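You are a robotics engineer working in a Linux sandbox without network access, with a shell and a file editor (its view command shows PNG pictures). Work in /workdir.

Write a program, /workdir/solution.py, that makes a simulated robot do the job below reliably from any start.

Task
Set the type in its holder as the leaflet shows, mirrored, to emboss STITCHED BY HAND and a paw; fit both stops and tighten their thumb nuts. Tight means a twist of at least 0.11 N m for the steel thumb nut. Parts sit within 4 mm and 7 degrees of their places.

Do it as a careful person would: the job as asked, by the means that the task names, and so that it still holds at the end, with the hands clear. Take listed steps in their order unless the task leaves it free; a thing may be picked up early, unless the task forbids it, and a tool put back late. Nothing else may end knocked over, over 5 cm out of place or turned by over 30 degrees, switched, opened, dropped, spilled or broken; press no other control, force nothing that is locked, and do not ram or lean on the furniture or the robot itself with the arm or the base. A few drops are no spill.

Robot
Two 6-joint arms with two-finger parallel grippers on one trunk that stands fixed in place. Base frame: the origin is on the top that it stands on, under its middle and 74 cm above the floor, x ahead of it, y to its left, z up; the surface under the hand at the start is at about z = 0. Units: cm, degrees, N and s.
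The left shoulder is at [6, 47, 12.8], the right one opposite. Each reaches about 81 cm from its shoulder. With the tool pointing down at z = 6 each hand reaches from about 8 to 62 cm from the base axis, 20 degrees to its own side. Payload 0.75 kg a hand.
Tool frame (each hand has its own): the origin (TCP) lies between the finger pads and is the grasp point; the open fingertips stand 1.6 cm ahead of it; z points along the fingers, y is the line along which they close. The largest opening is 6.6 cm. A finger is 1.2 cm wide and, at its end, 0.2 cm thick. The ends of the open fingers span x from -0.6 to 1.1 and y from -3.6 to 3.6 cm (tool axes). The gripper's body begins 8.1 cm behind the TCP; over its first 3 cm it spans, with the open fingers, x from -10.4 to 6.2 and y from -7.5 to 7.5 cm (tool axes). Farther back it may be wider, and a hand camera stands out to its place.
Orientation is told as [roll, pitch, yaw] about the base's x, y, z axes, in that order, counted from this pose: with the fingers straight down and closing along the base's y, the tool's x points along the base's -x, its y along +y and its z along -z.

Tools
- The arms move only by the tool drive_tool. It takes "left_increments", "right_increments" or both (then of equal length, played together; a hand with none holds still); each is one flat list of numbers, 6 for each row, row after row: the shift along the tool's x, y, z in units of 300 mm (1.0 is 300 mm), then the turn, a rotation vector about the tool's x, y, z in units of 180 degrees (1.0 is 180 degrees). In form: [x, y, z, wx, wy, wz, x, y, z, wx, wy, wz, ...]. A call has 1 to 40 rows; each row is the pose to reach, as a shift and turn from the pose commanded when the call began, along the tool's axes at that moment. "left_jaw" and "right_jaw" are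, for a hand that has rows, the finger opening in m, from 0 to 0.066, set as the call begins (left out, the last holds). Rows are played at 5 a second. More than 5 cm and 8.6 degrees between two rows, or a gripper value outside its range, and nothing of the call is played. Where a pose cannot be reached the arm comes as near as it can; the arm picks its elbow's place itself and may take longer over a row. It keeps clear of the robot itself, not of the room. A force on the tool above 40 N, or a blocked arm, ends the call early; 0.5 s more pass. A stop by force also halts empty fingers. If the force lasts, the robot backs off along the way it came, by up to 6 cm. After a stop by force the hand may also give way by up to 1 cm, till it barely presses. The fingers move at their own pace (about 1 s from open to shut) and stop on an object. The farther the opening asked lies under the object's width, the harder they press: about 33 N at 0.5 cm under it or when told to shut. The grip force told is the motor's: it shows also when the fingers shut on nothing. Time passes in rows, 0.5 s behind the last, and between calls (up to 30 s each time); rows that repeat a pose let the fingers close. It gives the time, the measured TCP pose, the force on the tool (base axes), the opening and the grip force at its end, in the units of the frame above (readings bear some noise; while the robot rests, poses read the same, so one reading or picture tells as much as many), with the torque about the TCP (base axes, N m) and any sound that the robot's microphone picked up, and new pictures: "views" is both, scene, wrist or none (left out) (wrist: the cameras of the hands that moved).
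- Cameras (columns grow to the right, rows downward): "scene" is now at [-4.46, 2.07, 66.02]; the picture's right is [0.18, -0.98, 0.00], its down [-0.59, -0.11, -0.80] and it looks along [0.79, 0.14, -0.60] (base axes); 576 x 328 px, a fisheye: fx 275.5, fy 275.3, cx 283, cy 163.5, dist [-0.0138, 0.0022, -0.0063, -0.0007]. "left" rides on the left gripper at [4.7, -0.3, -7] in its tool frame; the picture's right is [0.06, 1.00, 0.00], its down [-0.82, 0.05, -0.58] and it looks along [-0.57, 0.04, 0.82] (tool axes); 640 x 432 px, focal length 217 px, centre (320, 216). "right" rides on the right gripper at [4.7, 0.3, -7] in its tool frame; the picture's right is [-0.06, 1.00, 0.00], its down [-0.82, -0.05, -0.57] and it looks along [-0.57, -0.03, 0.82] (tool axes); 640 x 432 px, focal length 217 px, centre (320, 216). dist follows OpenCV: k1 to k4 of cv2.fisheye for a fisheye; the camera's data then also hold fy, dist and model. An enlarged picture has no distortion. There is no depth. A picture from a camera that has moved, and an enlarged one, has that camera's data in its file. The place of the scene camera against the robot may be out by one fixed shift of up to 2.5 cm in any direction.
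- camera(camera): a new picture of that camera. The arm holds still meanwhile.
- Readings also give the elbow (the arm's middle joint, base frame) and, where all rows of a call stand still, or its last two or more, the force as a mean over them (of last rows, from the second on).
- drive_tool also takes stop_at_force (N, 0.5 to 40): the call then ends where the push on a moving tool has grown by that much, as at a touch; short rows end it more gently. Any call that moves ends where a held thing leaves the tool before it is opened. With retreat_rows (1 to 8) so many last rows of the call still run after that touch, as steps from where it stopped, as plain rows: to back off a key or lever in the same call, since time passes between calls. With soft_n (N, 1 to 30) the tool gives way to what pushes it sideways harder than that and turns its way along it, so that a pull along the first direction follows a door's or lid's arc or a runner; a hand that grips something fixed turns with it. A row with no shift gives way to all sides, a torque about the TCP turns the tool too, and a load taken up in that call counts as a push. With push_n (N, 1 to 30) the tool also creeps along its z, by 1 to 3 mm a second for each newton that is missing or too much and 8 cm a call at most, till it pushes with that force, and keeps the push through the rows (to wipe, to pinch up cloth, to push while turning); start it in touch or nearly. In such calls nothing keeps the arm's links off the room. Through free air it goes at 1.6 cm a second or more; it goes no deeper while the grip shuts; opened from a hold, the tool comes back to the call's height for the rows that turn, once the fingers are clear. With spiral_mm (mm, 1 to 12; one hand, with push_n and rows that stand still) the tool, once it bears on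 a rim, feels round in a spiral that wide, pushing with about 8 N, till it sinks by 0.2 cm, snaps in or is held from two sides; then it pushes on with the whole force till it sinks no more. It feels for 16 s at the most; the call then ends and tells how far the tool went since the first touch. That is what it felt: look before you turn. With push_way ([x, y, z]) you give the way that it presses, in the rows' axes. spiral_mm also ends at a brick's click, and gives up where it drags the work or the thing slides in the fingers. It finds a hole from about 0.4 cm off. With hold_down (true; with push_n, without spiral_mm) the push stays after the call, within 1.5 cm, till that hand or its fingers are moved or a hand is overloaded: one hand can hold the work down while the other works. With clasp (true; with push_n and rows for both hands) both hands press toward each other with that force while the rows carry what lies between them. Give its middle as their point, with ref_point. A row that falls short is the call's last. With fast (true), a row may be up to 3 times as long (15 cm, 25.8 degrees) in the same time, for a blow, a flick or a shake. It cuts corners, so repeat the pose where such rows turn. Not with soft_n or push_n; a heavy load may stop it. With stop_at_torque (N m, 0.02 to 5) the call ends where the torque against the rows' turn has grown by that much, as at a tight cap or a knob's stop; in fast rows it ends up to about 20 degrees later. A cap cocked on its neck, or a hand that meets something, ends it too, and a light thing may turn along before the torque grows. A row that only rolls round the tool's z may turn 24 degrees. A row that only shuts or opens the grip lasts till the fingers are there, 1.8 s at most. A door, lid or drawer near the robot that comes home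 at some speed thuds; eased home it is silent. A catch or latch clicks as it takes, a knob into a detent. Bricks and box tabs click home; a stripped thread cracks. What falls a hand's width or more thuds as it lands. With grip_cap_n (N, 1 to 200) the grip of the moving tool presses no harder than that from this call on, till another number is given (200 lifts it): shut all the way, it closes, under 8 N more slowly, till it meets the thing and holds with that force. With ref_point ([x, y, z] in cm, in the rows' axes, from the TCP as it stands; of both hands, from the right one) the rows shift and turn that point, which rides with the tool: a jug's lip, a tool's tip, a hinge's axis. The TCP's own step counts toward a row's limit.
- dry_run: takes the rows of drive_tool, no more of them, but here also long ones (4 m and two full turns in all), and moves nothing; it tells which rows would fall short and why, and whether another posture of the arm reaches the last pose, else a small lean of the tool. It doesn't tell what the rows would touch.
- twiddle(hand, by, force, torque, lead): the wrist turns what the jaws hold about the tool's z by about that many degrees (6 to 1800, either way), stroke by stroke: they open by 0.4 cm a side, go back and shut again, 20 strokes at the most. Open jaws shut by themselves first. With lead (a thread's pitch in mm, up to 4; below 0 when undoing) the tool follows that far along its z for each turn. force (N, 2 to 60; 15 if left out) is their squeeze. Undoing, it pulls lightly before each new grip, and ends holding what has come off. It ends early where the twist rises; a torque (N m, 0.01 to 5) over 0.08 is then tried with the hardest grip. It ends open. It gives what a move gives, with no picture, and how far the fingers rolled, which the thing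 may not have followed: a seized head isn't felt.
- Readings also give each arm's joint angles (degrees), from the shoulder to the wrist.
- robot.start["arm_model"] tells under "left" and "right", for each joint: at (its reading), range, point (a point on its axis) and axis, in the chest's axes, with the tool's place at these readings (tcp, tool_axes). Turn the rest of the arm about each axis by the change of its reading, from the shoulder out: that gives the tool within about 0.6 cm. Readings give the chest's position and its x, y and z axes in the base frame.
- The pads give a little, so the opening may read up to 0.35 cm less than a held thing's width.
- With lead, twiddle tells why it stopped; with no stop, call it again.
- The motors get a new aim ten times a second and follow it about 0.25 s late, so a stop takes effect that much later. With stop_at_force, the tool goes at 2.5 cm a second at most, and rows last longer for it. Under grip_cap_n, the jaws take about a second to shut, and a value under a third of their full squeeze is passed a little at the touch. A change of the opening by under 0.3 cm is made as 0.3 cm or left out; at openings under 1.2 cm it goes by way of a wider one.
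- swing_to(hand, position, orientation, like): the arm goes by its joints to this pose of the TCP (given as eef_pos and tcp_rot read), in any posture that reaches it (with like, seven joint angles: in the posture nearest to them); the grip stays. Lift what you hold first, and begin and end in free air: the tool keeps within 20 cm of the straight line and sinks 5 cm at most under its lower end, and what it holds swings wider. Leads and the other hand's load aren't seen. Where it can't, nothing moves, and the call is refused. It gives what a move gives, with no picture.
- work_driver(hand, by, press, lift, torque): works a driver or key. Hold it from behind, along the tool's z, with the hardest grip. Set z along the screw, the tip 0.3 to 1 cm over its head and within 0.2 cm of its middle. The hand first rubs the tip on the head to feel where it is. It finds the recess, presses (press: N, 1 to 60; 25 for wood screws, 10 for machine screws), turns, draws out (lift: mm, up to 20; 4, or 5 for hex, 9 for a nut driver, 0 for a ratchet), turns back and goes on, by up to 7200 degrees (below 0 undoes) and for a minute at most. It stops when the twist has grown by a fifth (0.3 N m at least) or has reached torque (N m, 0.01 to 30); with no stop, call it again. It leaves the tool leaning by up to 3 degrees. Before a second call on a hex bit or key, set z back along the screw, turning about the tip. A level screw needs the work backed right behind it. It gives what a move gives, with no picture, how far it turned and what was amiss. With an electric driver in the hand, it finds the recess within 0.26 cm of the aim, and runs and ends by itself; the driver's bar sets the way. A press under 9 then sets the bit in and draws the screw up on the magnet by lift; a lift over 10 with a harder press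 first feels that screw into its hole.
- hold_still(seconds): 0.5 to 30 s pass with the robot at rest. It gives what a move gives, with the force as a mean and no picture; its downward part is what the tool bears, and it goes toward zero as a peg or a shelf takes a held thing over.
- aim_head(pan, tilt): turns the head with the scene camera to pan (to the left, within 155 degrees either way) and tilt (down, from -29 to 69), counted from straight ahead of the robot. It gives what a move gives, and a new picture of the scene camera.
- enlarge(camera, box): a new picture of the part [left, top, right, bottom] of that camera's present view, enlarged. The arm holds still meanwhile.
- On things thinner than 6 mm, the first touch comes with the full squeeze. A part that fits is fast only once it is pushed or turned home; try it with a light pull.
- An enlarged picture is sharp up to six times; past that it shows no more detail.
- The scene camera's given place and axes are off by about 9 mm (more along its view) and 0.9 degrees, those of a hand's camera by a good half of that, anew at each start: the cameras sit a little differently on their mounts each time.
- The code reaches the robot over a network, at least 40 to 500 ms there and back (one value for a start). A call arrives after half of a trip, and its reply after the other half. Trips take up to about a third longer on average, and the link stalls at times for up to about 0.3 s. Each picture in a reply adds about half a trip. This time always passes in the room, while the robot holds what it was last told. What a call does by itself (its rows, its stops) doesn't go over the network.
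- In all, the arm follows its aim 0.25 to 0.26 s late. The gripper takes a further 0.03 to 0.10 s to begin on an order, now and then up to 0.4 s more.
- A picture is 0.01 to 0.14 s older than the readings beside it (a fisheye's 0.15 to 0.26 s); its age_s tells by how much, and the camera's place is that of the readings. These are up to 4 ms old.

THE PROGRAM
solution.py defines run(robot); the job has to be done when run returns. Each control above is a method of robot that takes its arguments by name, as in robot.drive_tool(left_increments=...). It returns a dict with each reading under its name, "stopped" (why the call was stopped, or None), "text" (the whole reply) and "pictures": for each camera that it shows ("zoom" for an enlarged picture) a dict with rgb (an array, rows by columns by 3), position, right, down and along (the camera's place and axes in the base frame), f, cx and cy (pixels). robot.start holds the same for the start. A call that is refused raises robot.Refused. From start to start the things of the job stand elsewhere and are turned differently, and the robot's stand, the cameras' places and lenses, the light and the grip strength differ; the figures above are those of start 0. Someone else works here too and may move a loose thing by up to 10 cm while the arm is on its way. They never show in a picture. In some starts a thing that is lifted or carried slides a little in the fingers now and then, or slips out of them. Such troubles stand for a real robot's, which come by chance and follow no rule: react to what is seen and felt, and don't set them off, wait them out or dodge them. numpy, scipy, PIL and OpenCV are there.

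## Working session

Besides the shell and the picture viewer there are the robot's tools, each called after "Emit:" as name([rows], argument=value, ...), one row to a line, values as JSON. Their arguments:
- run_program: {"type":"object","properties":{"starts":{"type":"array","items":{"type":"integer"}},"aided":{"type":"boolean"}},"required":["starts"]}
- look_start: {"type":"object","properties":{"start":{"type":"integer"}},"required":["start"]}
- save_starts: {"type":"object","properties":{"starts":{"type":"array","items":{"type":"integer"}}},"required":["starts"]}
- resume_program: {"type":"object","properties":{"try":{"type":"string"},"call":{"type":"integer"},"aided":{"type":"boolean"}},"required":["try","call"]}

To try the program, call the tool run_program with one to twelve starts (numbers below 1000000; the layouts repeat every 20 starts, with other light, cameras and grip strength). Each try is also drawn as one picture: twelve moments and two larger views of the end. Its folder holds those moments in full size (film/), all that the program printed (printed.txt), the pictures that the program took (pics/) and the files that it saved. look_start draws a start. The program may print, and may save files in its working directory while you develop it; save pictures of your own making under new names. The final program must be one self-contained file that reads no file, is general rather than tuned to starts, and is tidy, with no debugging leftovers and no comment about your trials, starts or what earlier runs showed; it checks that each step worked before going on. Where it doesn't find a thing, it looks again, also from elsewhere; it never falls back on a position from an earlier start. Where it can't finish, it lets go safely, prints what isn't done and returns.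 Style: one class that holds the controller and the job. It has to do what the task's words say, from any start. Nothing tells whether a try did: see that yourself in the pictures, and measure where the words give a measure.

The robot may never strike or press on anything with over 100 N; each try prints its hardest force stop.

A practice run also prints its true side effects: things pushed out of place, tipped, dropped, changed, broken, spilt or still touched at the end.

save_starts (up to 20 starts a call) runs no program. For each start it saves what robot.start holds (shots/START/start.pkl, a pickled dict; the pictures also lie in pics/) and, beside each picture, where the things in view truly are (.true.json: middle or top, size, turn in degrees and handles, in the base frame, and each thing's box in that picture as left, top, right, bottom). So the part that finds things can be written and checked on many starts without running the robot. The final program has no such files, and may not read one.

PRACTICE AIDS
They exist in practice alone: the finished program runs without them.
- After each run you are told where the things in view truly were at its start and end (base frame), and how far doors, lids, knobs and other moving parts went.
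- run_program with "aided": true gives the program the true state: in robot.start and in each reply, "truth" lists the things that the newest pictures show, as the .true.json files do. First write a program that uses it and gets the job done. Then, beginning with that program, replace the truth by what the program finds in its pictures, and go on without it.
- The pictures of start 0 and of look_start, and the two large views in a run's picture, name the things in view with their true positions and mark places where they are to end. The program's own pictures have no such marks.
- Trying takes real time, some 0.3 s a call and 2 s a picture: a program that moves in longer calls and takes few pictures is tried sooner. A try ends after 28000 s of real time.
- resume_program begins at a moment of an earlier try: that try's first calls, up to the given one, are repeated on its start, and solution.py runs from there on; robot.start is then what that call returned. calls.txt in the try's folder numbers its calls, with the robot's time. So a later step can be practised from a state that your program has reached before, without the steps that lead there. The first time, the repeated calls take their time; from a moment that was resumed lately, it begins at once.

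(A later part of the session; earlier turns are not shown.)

```bash
cd /workdir; cat src/a_geom.py src/b_models.py
```

```text
# ---------------------------------------------------------------- rigid motions

def pose(rot=None, at=(0, 0, 0)):
    m = np.eye(4)
    if rot is not None:
        m[:3, :3] = rot
    m[:3, 3] = at
    return m


def shift(x=0., y=0., z=0.):
    return pose(at=(x, y, z))


def twist(v):
    """The pose given by a shift and a rotation vector in radians."""
    return pose(cv2.Rodrigues(np.array(v[3:], float))[0], v[:3])


def untwist(m):
    return np.r_[m[:3, 3], Rotation.from_matrix(m[:3, :3]).as_rotvec()]


def turn(axis, degrees):
    return twist(np.eye(6)[3 + 'xyz'.index(axis)] * np.radians(degrees))


def inverse(m):
    return pose(m[:3, :3].T, -m[:3, :3].T @ m[:3, 3])


def carry(m, points):
    return np.asarray(points) @ m[:3, :3].T + m[:3, 3]


def heading(m):
    return np.degrees(np.arctan2(m[1, 0] - m[0, 1], m[0, 0] + m[1, 1]))


def level(m, height=0.):
    """The pose that stands upright at this height, with the same place and heading."""
    return shift(*m[:2, 3], height) @ turn('z', heading(m))


def lean(m):
    return np.degrees(np.arccos(np.clip(m[2, 2], -1, 1)))


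def spread(xy, z, tilt, yaw, where=np.eye(4)):
    """Covariance of a pose in its own axes, from deviations in the bench's axes."""
    axes = np.kron(np.eye(2), where[:3, :3])
    return axes.T @ np.diag(np.r_[xy, xy, z, np.radians([tilt, tilt, yaw])] ** 2) @ axes


def box(xs, ys, zs):
    return [(x, y, z) for x in xs for y in ys for z in zs]


def ring(x, y, z, radius, count=24):
    angles = np.arange(count) * 2 * np.pi / count
    return [(x + radius * np.cos(a), y + radius * np.sin(a), z) for a in angles]


DOWN = turn('y', 180)


# ---------------------------------------------------------------- edge models

def model(bodies, outlines=()):
    """Convex bodies, and closed lines on level faces, as short edges with their two faces."""
    edges, hulls = [], []
    for body in bodies:
        hull = ConvexHull(body)
        planes = hull.equations
        hulls.append(np.unique(planes.round(6), axis=0))
        for i, (triangle, others) in enumerate(zip(hull.simplices, hull.neighbors)):
            for k, j in enumerate(others):
                if j > i and planes[i, :3] @ planes[j, :3] < .9999:
                    sharp = planes[i, :3] @ planes[j, :3] < .87
                    edges.append((*hull.points[np.delete(triangle, k)], planes[[i, j]], sharp))
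    for line, up in outlines:
        line = np.array(line, float)
        faces = np.array([[0, 0, up, -up * line[0, 2]]] * 2)
        edges += [(a, b, faces, True) for a, b in zip(line, np.roll(line, -1, 0))]
    pieces = []
    for a, b, faces, sharp in edges:
        n = int(np.ceil(np.linalg.norm(b - a) / .8))
        pieces += [(a + (b - a) * k / n, (b - a) / n, faces, sharp) for k in range(n)]
    start, run, faces, sharp = map(np.array, zip(*pieces))
    corners = np.vstack(bodies)
    return Record(start=start, run=run, faces=faces, sharp=sharp, hulls=hulls, bodies=bodies, corners=corners,
                  middle=(corners.min(0) + corners.max(0)) / 2, size=np.ptp(corners, axis=0))


def project(view, points):
    """Pixels of points given in the camera's frame."""
    return points[..., :2] / points[..., 2:] * view.f + view.centre


def hidden(points, eye, hulls):
    """Which points have one of the convex bodies between them and the eye."""
    covered = np.zeros(len(points), bool)
    for planes in hulls:
        near = points @ planes[:, :3].T + planes[:, 3] + .004
        far = planes[:, :3] @ eye + planes[:, 3] + .004
        cut = near / np.where(near == far, 1e-9, near - far)
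        enter = np.where((near > 0) & (far <= 0), cut, 0).max(1)
        leave = np.where((near <= 0) & (far > 0), cut, 1).min(1)
        covered |= (enter < leave) & ~((near > 0) & (far > 0)).any(1)
    return covered


def visible_edges(view, shape, where, covers=(), step=10):
    """Points along the edges in sight: place in the model, pixel, direction, length in pixels."""
    seen = inverse(view.camera) @ where
    eye = inverse(seen)[:3, 3]
    front = shape.faces[..., :3] @ eye + shape.faces[..., 3] > 0
    ends = carry(seen, [shape.start, shape.start + shape.run])
    use = (front.any(1) != front.all(1)) | (front.all(1) & shape.sharp)
    use &= ends[..., 2].min(0) > 1.5
    a, b = project(view, ends[:, use])
    length = np.linalg.norm(b - a, axis=1) + 1e-9
    count = np.clip(np.round(length / step), 1, 30).astype(int)
    edge = np.repeat(np.arange(len(count)), count)
    part = (np.arange(len(edge)) - (np.cumsum(count) - count)[edge] + .5) / count[edge]
    points = shape.start[use][edge] + part[:, None] * shape.run[use][edge]
    pixels = project(view, carry(seen, points))
    keep = ((pixels > 3) & (pixels < np.array(view.rgb.shape[1::-1]) - 3)).all(1)
    keep[keep] = ~hidden(points[keep], eye, shape.hulls)
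    for other, place in covers:
        into = inverse(place) @ where
        keep[keep] = ~hidden(carry(into, points[keep]), carry(into, eye), other.hulls)
    edge = edge[keep]
    return points[keep], pixels[keep], ((b - a) / length[:, None])[edge], (length / count)[edge]


def edge_peaks(view, pixels, along, length, reach, blur):
    """The five strongest steps in colour across each edge point: offsets and strengths."""
    if blur not in view.blurred:
        view.blurred[blur] = cv2.GaussianBlur(np.log(view.rgb + np.float32(25)), (0, 0), blur)
    across = along[:, ::-1] * [-1, 1]
    grid = (pixels[:, None, None] - .5
            + np.arange(-reach - 1, reach + 2)[:, None, None] * across[:, None, None]
            + np.linspace(-.35, .35, 3)[:, None] * (along * length[:, None])[:, None, None])
    grid = grid.reshape(len(pixels), -1, 2).astype(np.float32)
    tone = cv2.remap(view.blurred[blur], grid, None, cv2.INTER_LINEAR, None, cv2.BORDER_REPLICATE)
    tone = tone.reshape(len(pixels), -1, 3, 3).mean(2)
    slope = (tone[:, 2:] - tone[:, :-2]) / 2
    slope = np.sqrt(slope.mean(2) ** 2 + 3 * slope.var(2)) * blur
    a, b, c = slope[:, :-2], slope[:, 1:-1], slope[:, 2:]
    peak = np.where((b > a) & (b >= c), b, 0)
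    best = np.argsort(-peak, 1)[:, :5]
    a, b, c, peak = (np.take_along_axis(v, best, 1) for v in (a, b, c, peak))
    offset = best + 1 - reach + np.clip((a - c) / (2 * (a - 2 * b + c) - 1e-9), -.5, .5)
    return offset, peak ** 2 / (peak ** 2 + .02 ** 2), across


def fit(view, shape, guess, prior, covers=(), reach=.4, tries=24):
    """Lay a model's edges on those of a picture, searching `reach` cm round the guess."""
    stiffness = np.linalg.inv(prior)
    where, found = guess, Record(pose=guess, cover=0., support=0., cov=prior, count=0)
    random, widest = np.random.default_rng(0), None
    for stage in range(3):
        points, pixels, along, length = visible_edges(view, shape, where, covers)
        if len(points) < 8:
            break
        seen = inverse(view.camera) @ where
        local = carry(seen, points)
        widest = widest or np.clip(reach * view.f / np.median(local[:, 2]), 5, 70)
        window = int(widest * (4 / widest) ** (stage / 2) + .5)
        sharpness = max(1., window / 7)
        offset, strength, across = edge_peaks(
            view, pixels, along, length, window, max(1, int(sharpness / 2)))
        pull = np.c_[across, -(across * local[:, :2]).sum(1) / local[:, 2]]
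        pull = (pull * view.f / local[:, 2:]) @ seen[:3, :3]
        pull = np.c_[pull, np.cross(points, pull)]
        share = np.minimum(length / 10, 1) / 3
        moved = untwist(inverse(guess) @ where)
        scatter = np.linalg.inv(stiffness + pull.T @ pull / len(pull) / (window / 2.5) ** 2)
        moves = random.normal(size=(tries // (1 + 2 * stage) + 1, 6)) @ np.linalg.cholesky(scatter).T
        moves[0] = 0
        outer = (pull[:, :, None] * pull[:, None]).reshape(-1, 36)
        for sigma in [*np.geomspace(max(window / 3, sharpness), sharpness, 7), sharpness]:
            miss = offset - (moves @ pull.T)[..., None]
            match = strength * np.exp(-miss ** 2 / (2 * sigma ** 2))
            total = match.sum(2)
            weight = share * total / (total + .3) / sigma ** 2
            normal = (weight @ outer).reshape(-1, 6, 6) + stiffness
            drive = (weight * (match * miss).sum(2) / (total + 1e-9)) @ pull
            moves += np.linalg.solve(normal, (drive - (moves + moved) @ stiffness)[..., None])[..., 0]
        match = match.max(2)
        strain = (((moves + moved) @ stiffness) * (moves + moved)).sum(1)
        k = np.argmax(np.log1p(match / .3) @ share - strain / 2)
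        where = where @ twist(moves[k])
        found = Record(pose=where, cover=match[k] @ share / share.sum(), support=match[k] @ share,
                       cov=np.linalg.inv(normal[k]), count=len(points))
    return found


def search(view, shape, guesses, prior, covers=(), reach=.4, tries=24):
    """The best of the fits from several guesses."""
    return max((fit(view, shape, guess, prior, covers, reach, tries) for guess in guesses),
               key=lambda found: found.cover)


def rectify(view, plane, half, scale):
    """The picture as it falls on a pose's x-y plane, `half` cm each way, `scale` pixels a cm."""
    seen = inverse(view.camera) @ plane
    size = np.round(2 * scale * np.array(half)).astype(int)
    lens = np.array([[view.f, 0, view.centre[0] - .5], [0, view.f, view.centre[1] - .5], [0, 0, 1]])
    grid = np.array([[1, 0, (1 - size[0]) / 2], [0, 1, (1 - size[1]) / 2], [0, 0, scale]])
    fine = int(np.clip(view.f / seen[2, 3] / scale + .5, 1, 5))
    finer = np.array([[1, 0, (1 - fine) / 2], [0, 1, (1 - fine) / 2], [0, 0, fine]])
    flat = cv2.warpPerspective(view.rgb, lens @ seen[:3, [0, 1, 3]] @ grid @ finer,
                               tuple(size * fine), flags=cv2.INTER_LINEAR | cv2.WARP_INVERSE_MAP)
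    return cv2.resize(flat, tuple(size), interpolation=cv2.INTER_AREA)


def on_plane(view, pixels, height):
    """Where the rays through these pixels meet a level plane."""
    pixels = np.atleast_2d(pixels)
    rays = np.c_[(pixels - view.centre) / view.f, np.ones(len(pixels))] @ view.camera[:3, :3].T
    eye = view.camera[:3, 3]
    return eye + rays * (height - eye[2]) / np.minimum(rays[:, 2:], -1e-3)


def depth(shape, where, points):
    """How far the nearest of the points lies outside a model; below zero it is inside."""
    local = carry(inverse(where), points)
    return min((local @ planes[:, :3].T + planes[:, 3]).max(1).min() for planes in shape.hulls)


def separation(a, where_a, b, where_b):
    """How far two models are apart at least; below zero they may overlap."""
    def beyond(corners, planes):
        return (corners @ planes[:, :3].T + planes[:, 3]).min(0).max()

    into = inverse(where_b) @ where_a
    mine = [(carry(into, body), planes) for body, planes in zip(a.bodies, a.hulls)]
    theirs = [(carry(inverse(into), body), planes) for body, planes in zip(b.bodies, b.hulls)]
    return min(max(beyond(one[0], other[1]), beyond(other[0], one[1])) for one, other in product(mine, theirs))


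def distance(a, b):
    """The distance between two points as seen from above."""
    return np.hypot(a[0] - b[0], a[1] - b[1])


def around(things, point, reach):
    """Those of the things, each a model with its pose, that may come within reach of a point."""
    return [(shape, where) for shape, where in things
            if distance(carry(where, shape.middle), point) < reach + np.linalg.norm(shape.size) / 2]


# ---------------------------------------------------------------- the things of the job

ROWS = ((2.2, ('S', 'T', 'I', 'T', 'C', 'H', 'E', 'D')),
        (-2.2, ('B', 'Y', 'space', 'H', 'A', 'N', 'D', 'paw')))
WIDTHS = dict(S=1.5, T=1.5, I=1.0, C=1.6, H=1.6, E=1.4, D=1.6, B=1.4, Y=1.5, A=1.6, N=1.6,
              paw=1.6, space=.8)
# The mirrored letters as they stand on the type, in tenths of a mm; a bar parts two outlines.
LETTERS = dict(
    S='-33,-72 -53,-57 -61,-38 -61,-24 -56,-10 -37,7 6,18 17,23 24,30 25,41 17,50 -1,53 -21,48 '
      '-30,34 -57,39 -54,51 -43,65 -28,73 -3,76 30,71 47,58 53,47 54,25 41,4 26,-5 -21,-18 '
      '-29,-25 -31,-34 -27,-45 -12,-51 9,-51 19,-48 28,-40 33,-30 60,-35 58,-47 45,-63 27,-73 0,-76',
    T='-14,-75 -14,51 -60,51 -60,75 60,75 60,51 14,51 14,-75',
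    I='-16,-75 -16,75 16,75 16,-75',
    C='-23,-73 -49,-58 -64,-33 -40,-23 -31,-39 -18,-48 -3,-51 18,-45 29,-33 36,-12 36,11 31,31 '
      '20,45 -3,52 -22,47 -38,28 -63,35 -52,56 -36,69 -16,75 10,75 36,66 52,51 60,37 65,15 '
      '65,-14 57,-41 37,-64 13,-74',
    H='-65,-75 -65,75 -33,75 -33,15 33,15 33,75 65,75 65,-75 33,-75 33,-11 -33,-11 -33,-75',
    E='-55,-75 -55,-51 27,-51 27,-12 -45,-12 -45,12 27,12 27,50 -51,50 -51,75 55,75 55,-75',
    D='-36,-63 -56,-40 -64,-16 -64,19 -52,47 -34,64 -15,72 2,75 65,75 65,-75 -5,-75 | '
      '-5,-49 10,-51 34,-51 34,50 5,50 -10,46 -25,34 -34,5 -31,-21 -21,-39',
    B='-37,-68 -50,-55 -56,-36 -54,-18 -42,-2 -28,4 -39,12 -46,22 -48,46 -34,68 -15,75 55,75 '
      '55,-75 -13,-75 | -19,23 -4,15 29,15 29,52 -3,52 -19,45 -22,33 | '
      '-25,-44 -7,-51 29,-51 29,-8 -2,-8 -20,-12 -29,-27',
    Y='-14,-75 -14,-14 -60,75 -31,75 0,13 31,75 60,75 14,-14 14,-75',
    A='-65,-75 -17,75 17,75 65,-75 37,-75 24,-37 -24,-37 -37,-75 | 18,-12 0,49 -18,-12',
    N='-65,-75 -65,75 -37,75 -37,-38 28,75 65,75 65,-75 37,-75 37,38 -28,-75')
PAW = ((0, -.3, .39), (-.2, .5, .17), (.2, .5, .17), (-.51, .15, .16), (.51, .15, .16))
GLYPHS, PLAIN = [*LETTERS, 'paw'], (1.0, 1.4, 1.5, 1.6)
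SHOULDER, FACE, SPACE_TOP, STOP_TOP, NUT_TOP = 2.15, 2.3, 1.9, .95, 1.12
BED, RAIL_TOP, WALL, STUD, STUD_TOP = .8, 1.6, 8.14, -7.19, 2.7
BOARD_TOP = .8
TIP = 1.6


def slug(width, height):
    """The body of a piece of type, with its bevelled foot."""
    x = width / 2
    return box((-x, x), (-1, 1), (.15, height)) + box((.1 - x, x - .1), (-.9, .9), (0,))


def glyph(kind):
    if kind == 'paw':
        return [np.array(ring(x, y, FACE, radius, 12)) for x, y, radius in PAW]
    return [np.array([[*map(int, point.split(',')), 100 * FACE] for point in line.split()]) / 100
            for line in LETTERS[kind].split('|')]


def part_models():
    shapes = {kind: model([slug(WIDTHS[kind], SHOULDER)], [(line, 1) for line in glyph(kind)])
              for kind in GLYPHS}
    shapes.update({width: model([slug(width, SHOULDER)]) for width in PLAIN})
    shapes['space'] = model([slug(WIDTHS['space'], SPACE_TOP)])
    side = [(-.99, .52), (-.93, .74), (-.77, .9), (-.55, .96), (3.31, .96), (3.38, .89)]
    shapes['stop'] = model([[(x, k * y, z) for x, y in side for k in (-1, 1) for z in (0, STOP_TOP)]],
                           [(ring(0, 0, z, .345, 16), up) for z, up in ((0, -1), (STOP_TOP, 1))])
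    profile = ((0, .94), (.07, 1.01), (NUT_TOP - .07, 1.01), (NUT_TOP, .94))
    shapes['nut'] = model([[point for z, radius in profile for point in ring(0, 0, z, radius)]],
                          [(ring(0, 0, z, .435), up) for z, up in ((0, -1), (NUT_TOP, 1))])
    return shapes


def holder_model():
    length, width = 9.33, 4.58
    bodies = [box((-length, length), (-width, width), (0, BED)),
              box((WALL, length), (-width, width), (BED, RAIL_TOP))]
    for a, b in ((-width, -3.24), (-1.16, 1.16), (3.24, width)):
        bodies.append(box((-4.5, WALL), (a, b), (BED, RAIL_TOP - .2))
                      + box((-4.5, WALL), (a + .11, b - .11), (RAIL_TOP,)))
    for y, _ in ROWS:
        bodies.append(ring(STUD, y, BED, .3, 16) + ring(STUD, y, STUD_TOP - .09, .3, 16)
                      + ring(STUD, y, STUD_TOP, .21, 16))
    return model(bodies)


def finger_section(gap, rise, side):
    """The corners of a finger's cross-section, `rise` above its tip, in the tool's frame."""
    return box((-.25 - .363 * rise, .75 + .187 * rise),
               (side * (gap / 2 + .1 * rise), side * (gap / 2 + .157 + .468 * rise)), (TIP - rise,))


def finger_model(gap):
    """Both fingers; only the edges near their tips are straight enough to be fitted."""
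    shape = model([finger_section(gap, 0, side) + finger_section(gap, 7, side) for side in (-1, 1)])
    tips = shape.start[:, 2] + shape.run[:, 2] / 2 > TIP - 3
    shape.start, shape.run, shape.faces = shape.start[tips], shape.run[tips], shape.faces[tips]
    shape.sharp = np.zeros(tips.sum(), bool)
    return shape


@lru_cache
def gripper_model(gap):
    """The fingers, and with a margin round them their rail, the camera and its counterpart."""
    return model([finger_section(gap, 0, side) + finger_section(gap, 7, side) for side in (-1, 1)]
                 + [box((-3.5, 3.5), (-8.2, 8.2), (-7.4, -20)), box((0, 6.5), (-3, 3), (-6.6, -12)),
                    box((-10.8, 0), (-3.2, 3.2), (-9.6, -14))])


PARTS = part_models()
HOLDER = holder_model()
BOARD = model([box((-13.5, 13.5), (-12.5, 12.5), (0, BOARD_TOP))])
LEAFLET = model([box((0, 18), (-21.3, 21.3), (0,)) + box((17,), (-21.3, 21.3), (33,))])
TRUNK = model([ring(0, 0, 0, 6, 12) + ring(0, 0, 60, 6, 12)]
              + [ring(6, y, 0, 11, 8) + box((-8, 14), (y - 9, y + 9), (0, 20)) for y in (-47, 47)])
MAT_HUES = (-.19, -.17)
BENCH, BENCH_HALF, CHART_SCALE = np.array([35., 0.]), np.array([25., 56.]), 5
```

```bash
cd /workdir; cat src/b2_see.py src/b3_know.py src/b4_hold.py
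```

```text
# ---------------------------------------------------------------- colours

def hues(rgb, cast=0.):
    """Red and blue against green, as logarithms, less the camera's colour cast."""
    tone = np.log(cv2.GaussianBlur(rgb, (0, 0), .8) + np.float32(5))
    return np.moveaxis(tone[..., ::2] - tone[..., 1:2] - np.float32(cast), 2, 0)


def colour_cast(rgb):
    """What a camera adds to the hues, judged by the green mat."""
    red, blue = hues(rgb)[:, rgb.max(2) > 60]
    mat = (red < np.percentile(red, 10) + .1) & (blue < .1)
    return np.median([red[mat], blue[mat]], axis=1) - MAT_HUES


def chart(views, height, judge):
    """A map of the bench at a height: the mean over the pictures of a verdict on the hues."""
    total = count = 0
    for view in views:
        flat = rectify(view, shift(*BENCH, height), BENCH_HALF, CHART_SCALE)
        seen = cv2.erode((flat.max(2) > 60).astype(np.uint8), np.ones((3, 3)))
        total, count = total + seen * judge(*hues(flat, view.cast)), count + seen
    return (total / np.maximum(count, 1)).astype(np.float32)


def best_rectangle(evidence, size, yaws):
    """The level pose of the rectangle that gathers the most evidence on a chart."""
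    reach = int(np.hypot(*size) / 2 * CHART_SCALE) + 1
    y, x = np.mgrid[-reach:reach + 1, -reach:reach + 1] / CHART_SCALE
    options = []
    for yaw in yaws:
        c, s = np.cos(np.radians(yaw)), np.sin(np.radians(yaw))
        inside = np.minimum(size[0] / 2 - abs(c * x + s * y), size[1] / 2 - abs(c * y - s * x))
        kernel = np.clip(inside * CHART_SCALE + .5, 0, 1)
        _, score, _, at = cv2.minMaxLoc(cv2.filter2D(evidence, -1, kernel, borderType=0))
        options.append((score, yaw, at))
    _, yaw, at = max(options)
    return shift(*(np.add(at, .5) / CHART_SCALE + BENCH - BENCH_HALF)) @ turn('z', yaw)


def outline(view, corners):
    """The convex outline that these points have in a picture."""
    local = carry(inverse(view.camera), corners)
    local[:, 2] = np.maximum(local[:, 2], 1)
    return cv2.convexHull(project(view, local).astype(np.float32))[:, 0]


def blank(mask, view, corners, margin):
    """Clear a mask where a convex thing shows, and `margin` pixels round it."""
    line = [np.round(outline(view, corners) - .5).astype(np.int32)]
    cv2.fillPoly(mask, line, 0)
    cv2.polylines(mask, line, True, 0, 2 * int(margin) + 1)


def metal(view):
    """Which pixels are neither mat nor wood."""
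    red, blue = hues(view.rgb, view.cast)
    light = cv2.GaussianBlur(view.rgb, (0, 0), .8)
    mat = (red < -.1) & (blue > -.45) & (blue < .03)
    wood = (red > .06) & (blue > -.55) & (blue < -.15)
    wood &= light[..., 0] > .45 * np.percentile(light[..., 0], 90)
    glare = (light[..., 0] > 247) & (light[..., 2] < 250) & (blue > -.55)
    return (~(mat | wood | glare)).astype(np.uint8)


def strike_out(mask, view, things, margin):
    """Clear a mask where known things show, but for what is brass or blue on the grey holder."""
    blue = hues(view.rgb, view.cast)[1]
    for shape, where in things:
        spared = mask & ((blue < -.6) | (blue > .12)) if shape is HOLDER else 0
        for body in shape.bodies:
            blank(mask, view, carry(where, body), margin)
        mask |= spared


# ---------------------------------------------------------------- telling the parts apart

def stencil(kind, yaw):
    """A piece of type from above, a pixel a mm: its bright letter, and the face round it."""
    x = WIDTHS[kind] / 2 - .05
    layers = []
    for lines in (glyph(kind), [[(x, .95, 0), (-x, .95, 0), (-x, -.95, 0), (x, -.95, 0)]]):
        fine = np.zeros((108, 108), np.float32)
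        lines = [np.round(carry(turn('z', yaw), line)[:, :2] * 640 + 856).astype(np.int32) for line in lines]
        cv2.fillPoly(fine, lines, 1, shift=4)
        layers.append(cv2.resize(fine, (27, 27), interpolation=cv2.INTER_AREA))
    ink, face = cv2.GaussianBlur(layers[0], (0, 0), .7).ravel(), (layers[1] > .6).ravel()
    ink = face * (ink - ink[face].mean())
    return ink / np.linalg.norm(ink), face / face.sum()


STENCIL_KEYS = [(kind, yaw) for kind in GLYPHS for yaw in range(0, 360, 6)]
STENCILS = np.float32([stencil(*key) for key in STENCIL_KEYS]).transpose(1, 2, 0)


def letter_guesses(view, plane):
    """The likeliest letters whose face lies near a pose: likeness, kind and pose."""
    flat = cv2.GaussianBlur(rectify(view, plane, (2.55, 2.55), 10)[..., 0].astype(np.float32), (0, 0), .6)
    patches = np.lib.stride_tricks.sliding_window_view(flat, (27, 27)).reshape(-1, 27 * 27)
    ink, face = STENCILS
    variance = patches ** 2 @ face - (patches @ face) ** 2
    likeness = patches @ ink / np.sqrt((np.maximum(variance, 0) + 25) * (face > 0).sum(0))
    best = likeness.max(0).reshape(len(GLYPHS), -1)
    guesses = []
    for k in np.argsort(-best.max(1))[:3]:
        key = k * best.shape[1] + best[k].argmax()
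        kind, yaw = STENCIL_KEYS[key]
        row, column = divmod(likeness[:, key].argmax(), 25)
        place = shift((column - 12) / 10, (row - 12) / 10, -FACE)
        guesses.append((best[k].max(), kind, plane @ place @ turn('z', yaw)))
    return guesses


def attitudes(kind):
    """Ways in which a part may lie, as rotations; in groups, the first leaning, the others resting."""
    abouts = {'stop': range(0, 360, 45), 'nut': [0]}.get(kind, (0, 45, 90))
    angles = range(15, 91, 15) if kind in ('stop', 'nut') else range(60 if kind in PLAIN else 15, 181, 15)
    tips = [(about, angle) for about in abouts for angle in angles if angle < 180 or about == 0]
    tips += [(0, 0)] * (kind not in PLAIN)
    resting = [[(about, angle)] for about, angle in tips if about % 90 == 0 and angle % 90 == 0]
    leaning = [tip for tip in tips if [tip] not in resting]
    return [np.array([(turn('z', yaw) @ turn('x', angle) @ turn('z', about))[:3, :3]
                      for about, angle in group for yaw in range(0, 360, 8)]) for group in [leaning] + resting]


ATTITUDES = {kind: attitudes(kind) for kind in PARTS if kind not in GLYPHS}


def blob(mask, pixel, size):
    """The patch of a mask that lies nearest to a pixel, rid of lines thinner than `size`."""
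    disc = cv2.getStructuringElement(cv2.MORPH_ELLIPSE, (int(size) | 1,) * 2)
    mask = cv2.morphologyEx(mask.astype(np.uint8), cv2.MORPH_OPEN, disc)
    lines = cv2.findContours(mask, cv2.RETR_EXTERNAL, cv2.CHAIN_APPROX_NONE)[0]
    lines = [line for line in lines if cv2.contourArea(line) > 4 * size ** 2]
    nearness = [cv2.pointPolygonTest(line, tuple(map(float, pixel)), True) for line in lines]
    return lines[np.argmax(nearness)][:, 0] + .5 if lines and max(nearness) > -3 * size else None


def outline_guesses(view, line, kind, ground):
    """Poses in which a part would have this outline: misfit, kind, pose and whether it rests."""
    shape, eye = PARTS[kind], view.camera[:3, 3]
    middle = on_plane(view, line.mean(0), ground + .9)[0] - eye
    rays = on_plane(view, line, ground) - eye
    rim = rays * (middle @ middle / (rays @ middle))[:, None] - middle
    across = np.array(ring(0, 0, 0, 1))[:, :2] @ np.linalg.svd(middle[None])[2][1:]
    guesses = []
    for group, turns in enumerate(ATTITUDES[kind]):
        corners = (shape.corners - shape.middle) @ turns.transpose(0, 2, 1)
        miss = (rim @ across.T).max(0) - (corners @ across.T).max(1)
        slide = miss @ across * 2 / len(across)
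        misfit = np.sqrt(((miss - slide @ across.T) ** 2).mean(1))
        for _ in range(30 if kind == 'nut' else 4 if group else 6):
            k = misfit.argmin()
            if np.isfinite(misfit[k]):
                way = middle + slide[k]
                place = eye + way * (ground - corners[k, :, 2].min() - eye[2]) / way[2]
                guesses.append((misfit[k], kind, pose(turns[k], place - turns[k] @ shape.middle), group > 0))
            alike = abs(turns[:, :, 2] @ turns[k, :, 2]) if kind == 'nut' else (turns * turns[k]).sum((1, 2)) / 3
            misfit[alike > .93] = np.inf
    return guesses


def overlap(view, line, corners):
    """How well a thing's outline and a patch's agree, from 0 to 1."""
    a, b = cv2.convexHull(line.astype(np.float32)), outline(view, corners)
    both = cv2.intersectConvexConvex(a, b)[0]
    return both / (cv2.contourArea(a) + cv2.contourArea(b) - both)


def letter_options(view, point, covers):
    """The letters that may stand at a point, upright or leaning, with their scores."""
    for likeness, kind, guess in letter_guesses(view, shift(*point) @ shift(z=FACE / 2)):
        for yaw in () if likeness < .6 else (0, 180) if kind in 'SH' else (0,):
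            start = guess @ turn('z', yaw)
            tipped = [start @ shift(z=FACE) @ turn(axis, angle) @ shift(z=-FACE)
                      for axis in 'xy' for angle in (-20, 20)]
            for rests, starts in ((True, [start]), (False, tipped)):
                found = search(view, PARTS[kind], starts, spread(.3, .5, 1 if rests else 12, 5), covers, .3)
                yield Record(kind=kind, pose=found.pose, rests=rests,
                             score=found.cover + .12 * rests + likeness - .8)


def plain_options(view, point, grounds, covers):
    """The parts that show no letter and may lie at a point, by the colour there, with their scores."""
    pixel = project(view, carry(inverse(view.camera), point))
    size = .35 * view.f / np.linalg.norm(point - view.camera[:3, 3])
    red, blue = hues(cv2.GaussianBlur(view.rgb, (0, 0), 1.2), view.cast)
    brass = blue < np.where(red < .03, -.35, -.49)
    steel = (abs(red) < .1) & (blue > -.2) & (view.rgb[..., 1] > .55 * np.median(view.rgb[..., 1]))
    if blob(blue > .15, pixel, size) is not None:
        kinds, mask, weight = ['stop'], metal(view), 1
    elif blob(blue < -.7, pixel, size) is not None:
        kinds, mask, weight = ['space', *PLAIN], brass, 2.5
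    elif blob(steel, pixel, size) is not None:
        kinds, mask, weight = ['nut'], metal(view), .5
    else:
        return
    mask = mask.astype(np.uint8)
    strike_out(mask, view, covers, size / 4)
    line = blob(mask, pixel, size)
    if line is None:
        return
    guesses = [guess for kind, ground in product(kinds, grounds)
               for guess in outline_guesses(view, line, kind, ground) if guess[3] or ground == min(grounds)]
    for _, kind, guess, rests in sorted(guesses, key=lambda guess: guess[0] - .05 * guess[3])[:40]:
        found = fit(view, PARTS[kind], guess, spread(.3, .15, 1 if rests else 12, 6, guess), covers, .4)
        corners = carry(found.pose, PARTS[kind].corners)
        afloat = abs(corners[:, 2].min() - carry(guess, PARTS[kind].corners)[:, 2].min())
        score = found.cover + weight * (overlap(view, line, corners) - .9) - .6 * max(afloat - .25, 0)
        yield Record(kind=kind, pose=found.pose, rests=rests, score=score + .12 * rests + .25 * (kind == 'nut'))


def recognise(view, point, grounds, covers):
    """The part that a close-up shows at a point, with its pose and a score; None if there is none."""
    point = on_plane(view, project(view, carry(inverse(view.camera), point)), np.mean(grounds) + 1)[0]
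    known = [carry(where, shape.middle) for shape, where in covers]
    options = [option for option in letter_options(view, point, covers)
               if all(distance(centre(option), other) > .6 for other in known)]
    if max([option.score for option in options], default=0) < .8:
        options += plain_options(view, point, grounds, covers)
    return max(options, key=lambda option: option.score, default=None)


def read_side(view, guess, covers):
    """The letter on a lying piece of type that is taken to be in this pose; None if it shows none."""
    options = []
    for likeness, kind, start in letter_guesses(view, guess @ shift(z=FACE)):
        if likeness > .5:
            found = fit(view, PARTS[kind], start, spread(.3, .3, 4, 6, start), covers, .4)
            options.append(Record(kind=kind, pose=found.pose, rests=True, score=found.cover + likeness - .6))
    return max((option for option in options if option.score > .7), key=lambda option: option.score, default=None)


def spun(kind, axis, angle):
    """A turn of a part about its middle."""
    middle = shift(*PARTS[kind].middle)
    return middle @ turn(axis, angle) @ inverse(middle)


def centre(part):
    return carry(part.pose, PARTS[part.kind].middle)


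def find_foot(view, part, covers):
    """Turn the space's pose so that its bevelled foot is where the picture shows it."""
    turns = [part.pose @ spun(part.kind, 'x', angle) for angle in range(0, 360, 90)]
    fits = [fit(view, PARTS[part.kind], where, spread(.15, .2, 2, 2, where), covers, .25) for where in turns]
    part.pose = max(fits, key=lambda found: found.cover).pose


# ---------------------------------------------------------------- ways to hold a part

def layout():
    """The places in the holder, in the order in which the leaflet fills them."""
    places = []
    for y, row in ROWS:
        ends = WALL - np.cumsum([WIDTHS[kind] for kind in row])
        places += [(kind, shift(end + WIDTHS[kind] / 2, y, BED)) for kind, end in zip(row, ends)]
    places += [(kind, shift(STUD, y, z)) for kind, z in (('stop', BED), ('nut', BED + STOP_TOP)) for y, _ in ROWS]
    return [Record(kind=kind, pose=where, found=None, done=False) for kind, where in places]


def twins(kind):
    """The turns that leave an upright part as it was."""
    step = 30 if kind == 'nut' else 180 if kind in ('I', 'N', 'space') else 360
    return [turn('z', yaw) for yaw in range(0, 360, step)]


def setting_grips(kind):
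    """Poses of the hand on a part that leave the fingers room at the part's place."""
    if kind == 'nut':
        return [twin @ shift(z=.35 + TIP) @ DOWN for twin in twins(kind)]
    if kind == 'stop':
        return [shift(1.2, 0, .35 + TIP) @ turn('z', yaw) @ shift(.25) @ DOWN for yaw in (0, 180)]
    edges = ((180, 1.1), (0, .8))[:1 if kind == 'space' else 2]
    return [shift(WIDTHS[kind] / 2 - edge, 0, 1.15 + TIP) @ turn('z', yaw) @ DOWN for yaw, edge in edges]


def other_grips(part):
    """Poses of the hand on a part that close across its sides, the most upright hand first."""
    axes = [turn('z', yaw)[:3, 0] for yaw in range(0, 360, 30 if part.kind == 'nut' else 90)]
    shape, down, grips = PARTS[part.kind], -part.pose[2, :3], []
    sinkings = [sunk for sunk in (.25, 0, -.25, -.5) if np.ptp(shape.corners @ down) / 2 + sunk > .15]
    for tilt, sunk in product((0, 15, -15, 30, -30, 43, -43, 47, -47), sinkings):
        for axis in axes + [np.array([0, 0, 1]), np.array([0, 0, -1])]:
            if abs(axis @ down) < .6:
                across = np.cross(axis, down) / np.linalg.norm(np.cross(axis, down))
                grips.append(pose(np.c_[across, axis, np.cross(across, axis)], shape.middle)
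                             @ turn('y', tilt) @ shift(-.25, 0, sunk - TIP))
    return grips


def girth(kind, grip):
    """The width of a part between the fingers."""
    return np.ptp(PARTS[kind].corners @ grip[:3, 1])


def disorder(kind, where):
    """How many quarter turns a part is from standing upright."""
    quarters = round(lean(where) / 90)
    return quarters % 2 if kind in ('stop', 'nut') else quarters


def resting_poses(kind):
    """The ways in which a part can rest on a top at its origin, the upright ones first."""
    poses = []
    for axis, angle in (('x', 0), ('x', 90), ('x', -90), ('y', 90), ('y', -90), ('x', 180)):
        corners = carry(turn(axis, angle), PARTS[kind].corners)
        poses.append(shift(*-corners.mean(0)[:2], -corners[:, 2].min()) @ turn(axis, angle))
    return sorted(poses, key=lambda where: disorder(kind, where))
```

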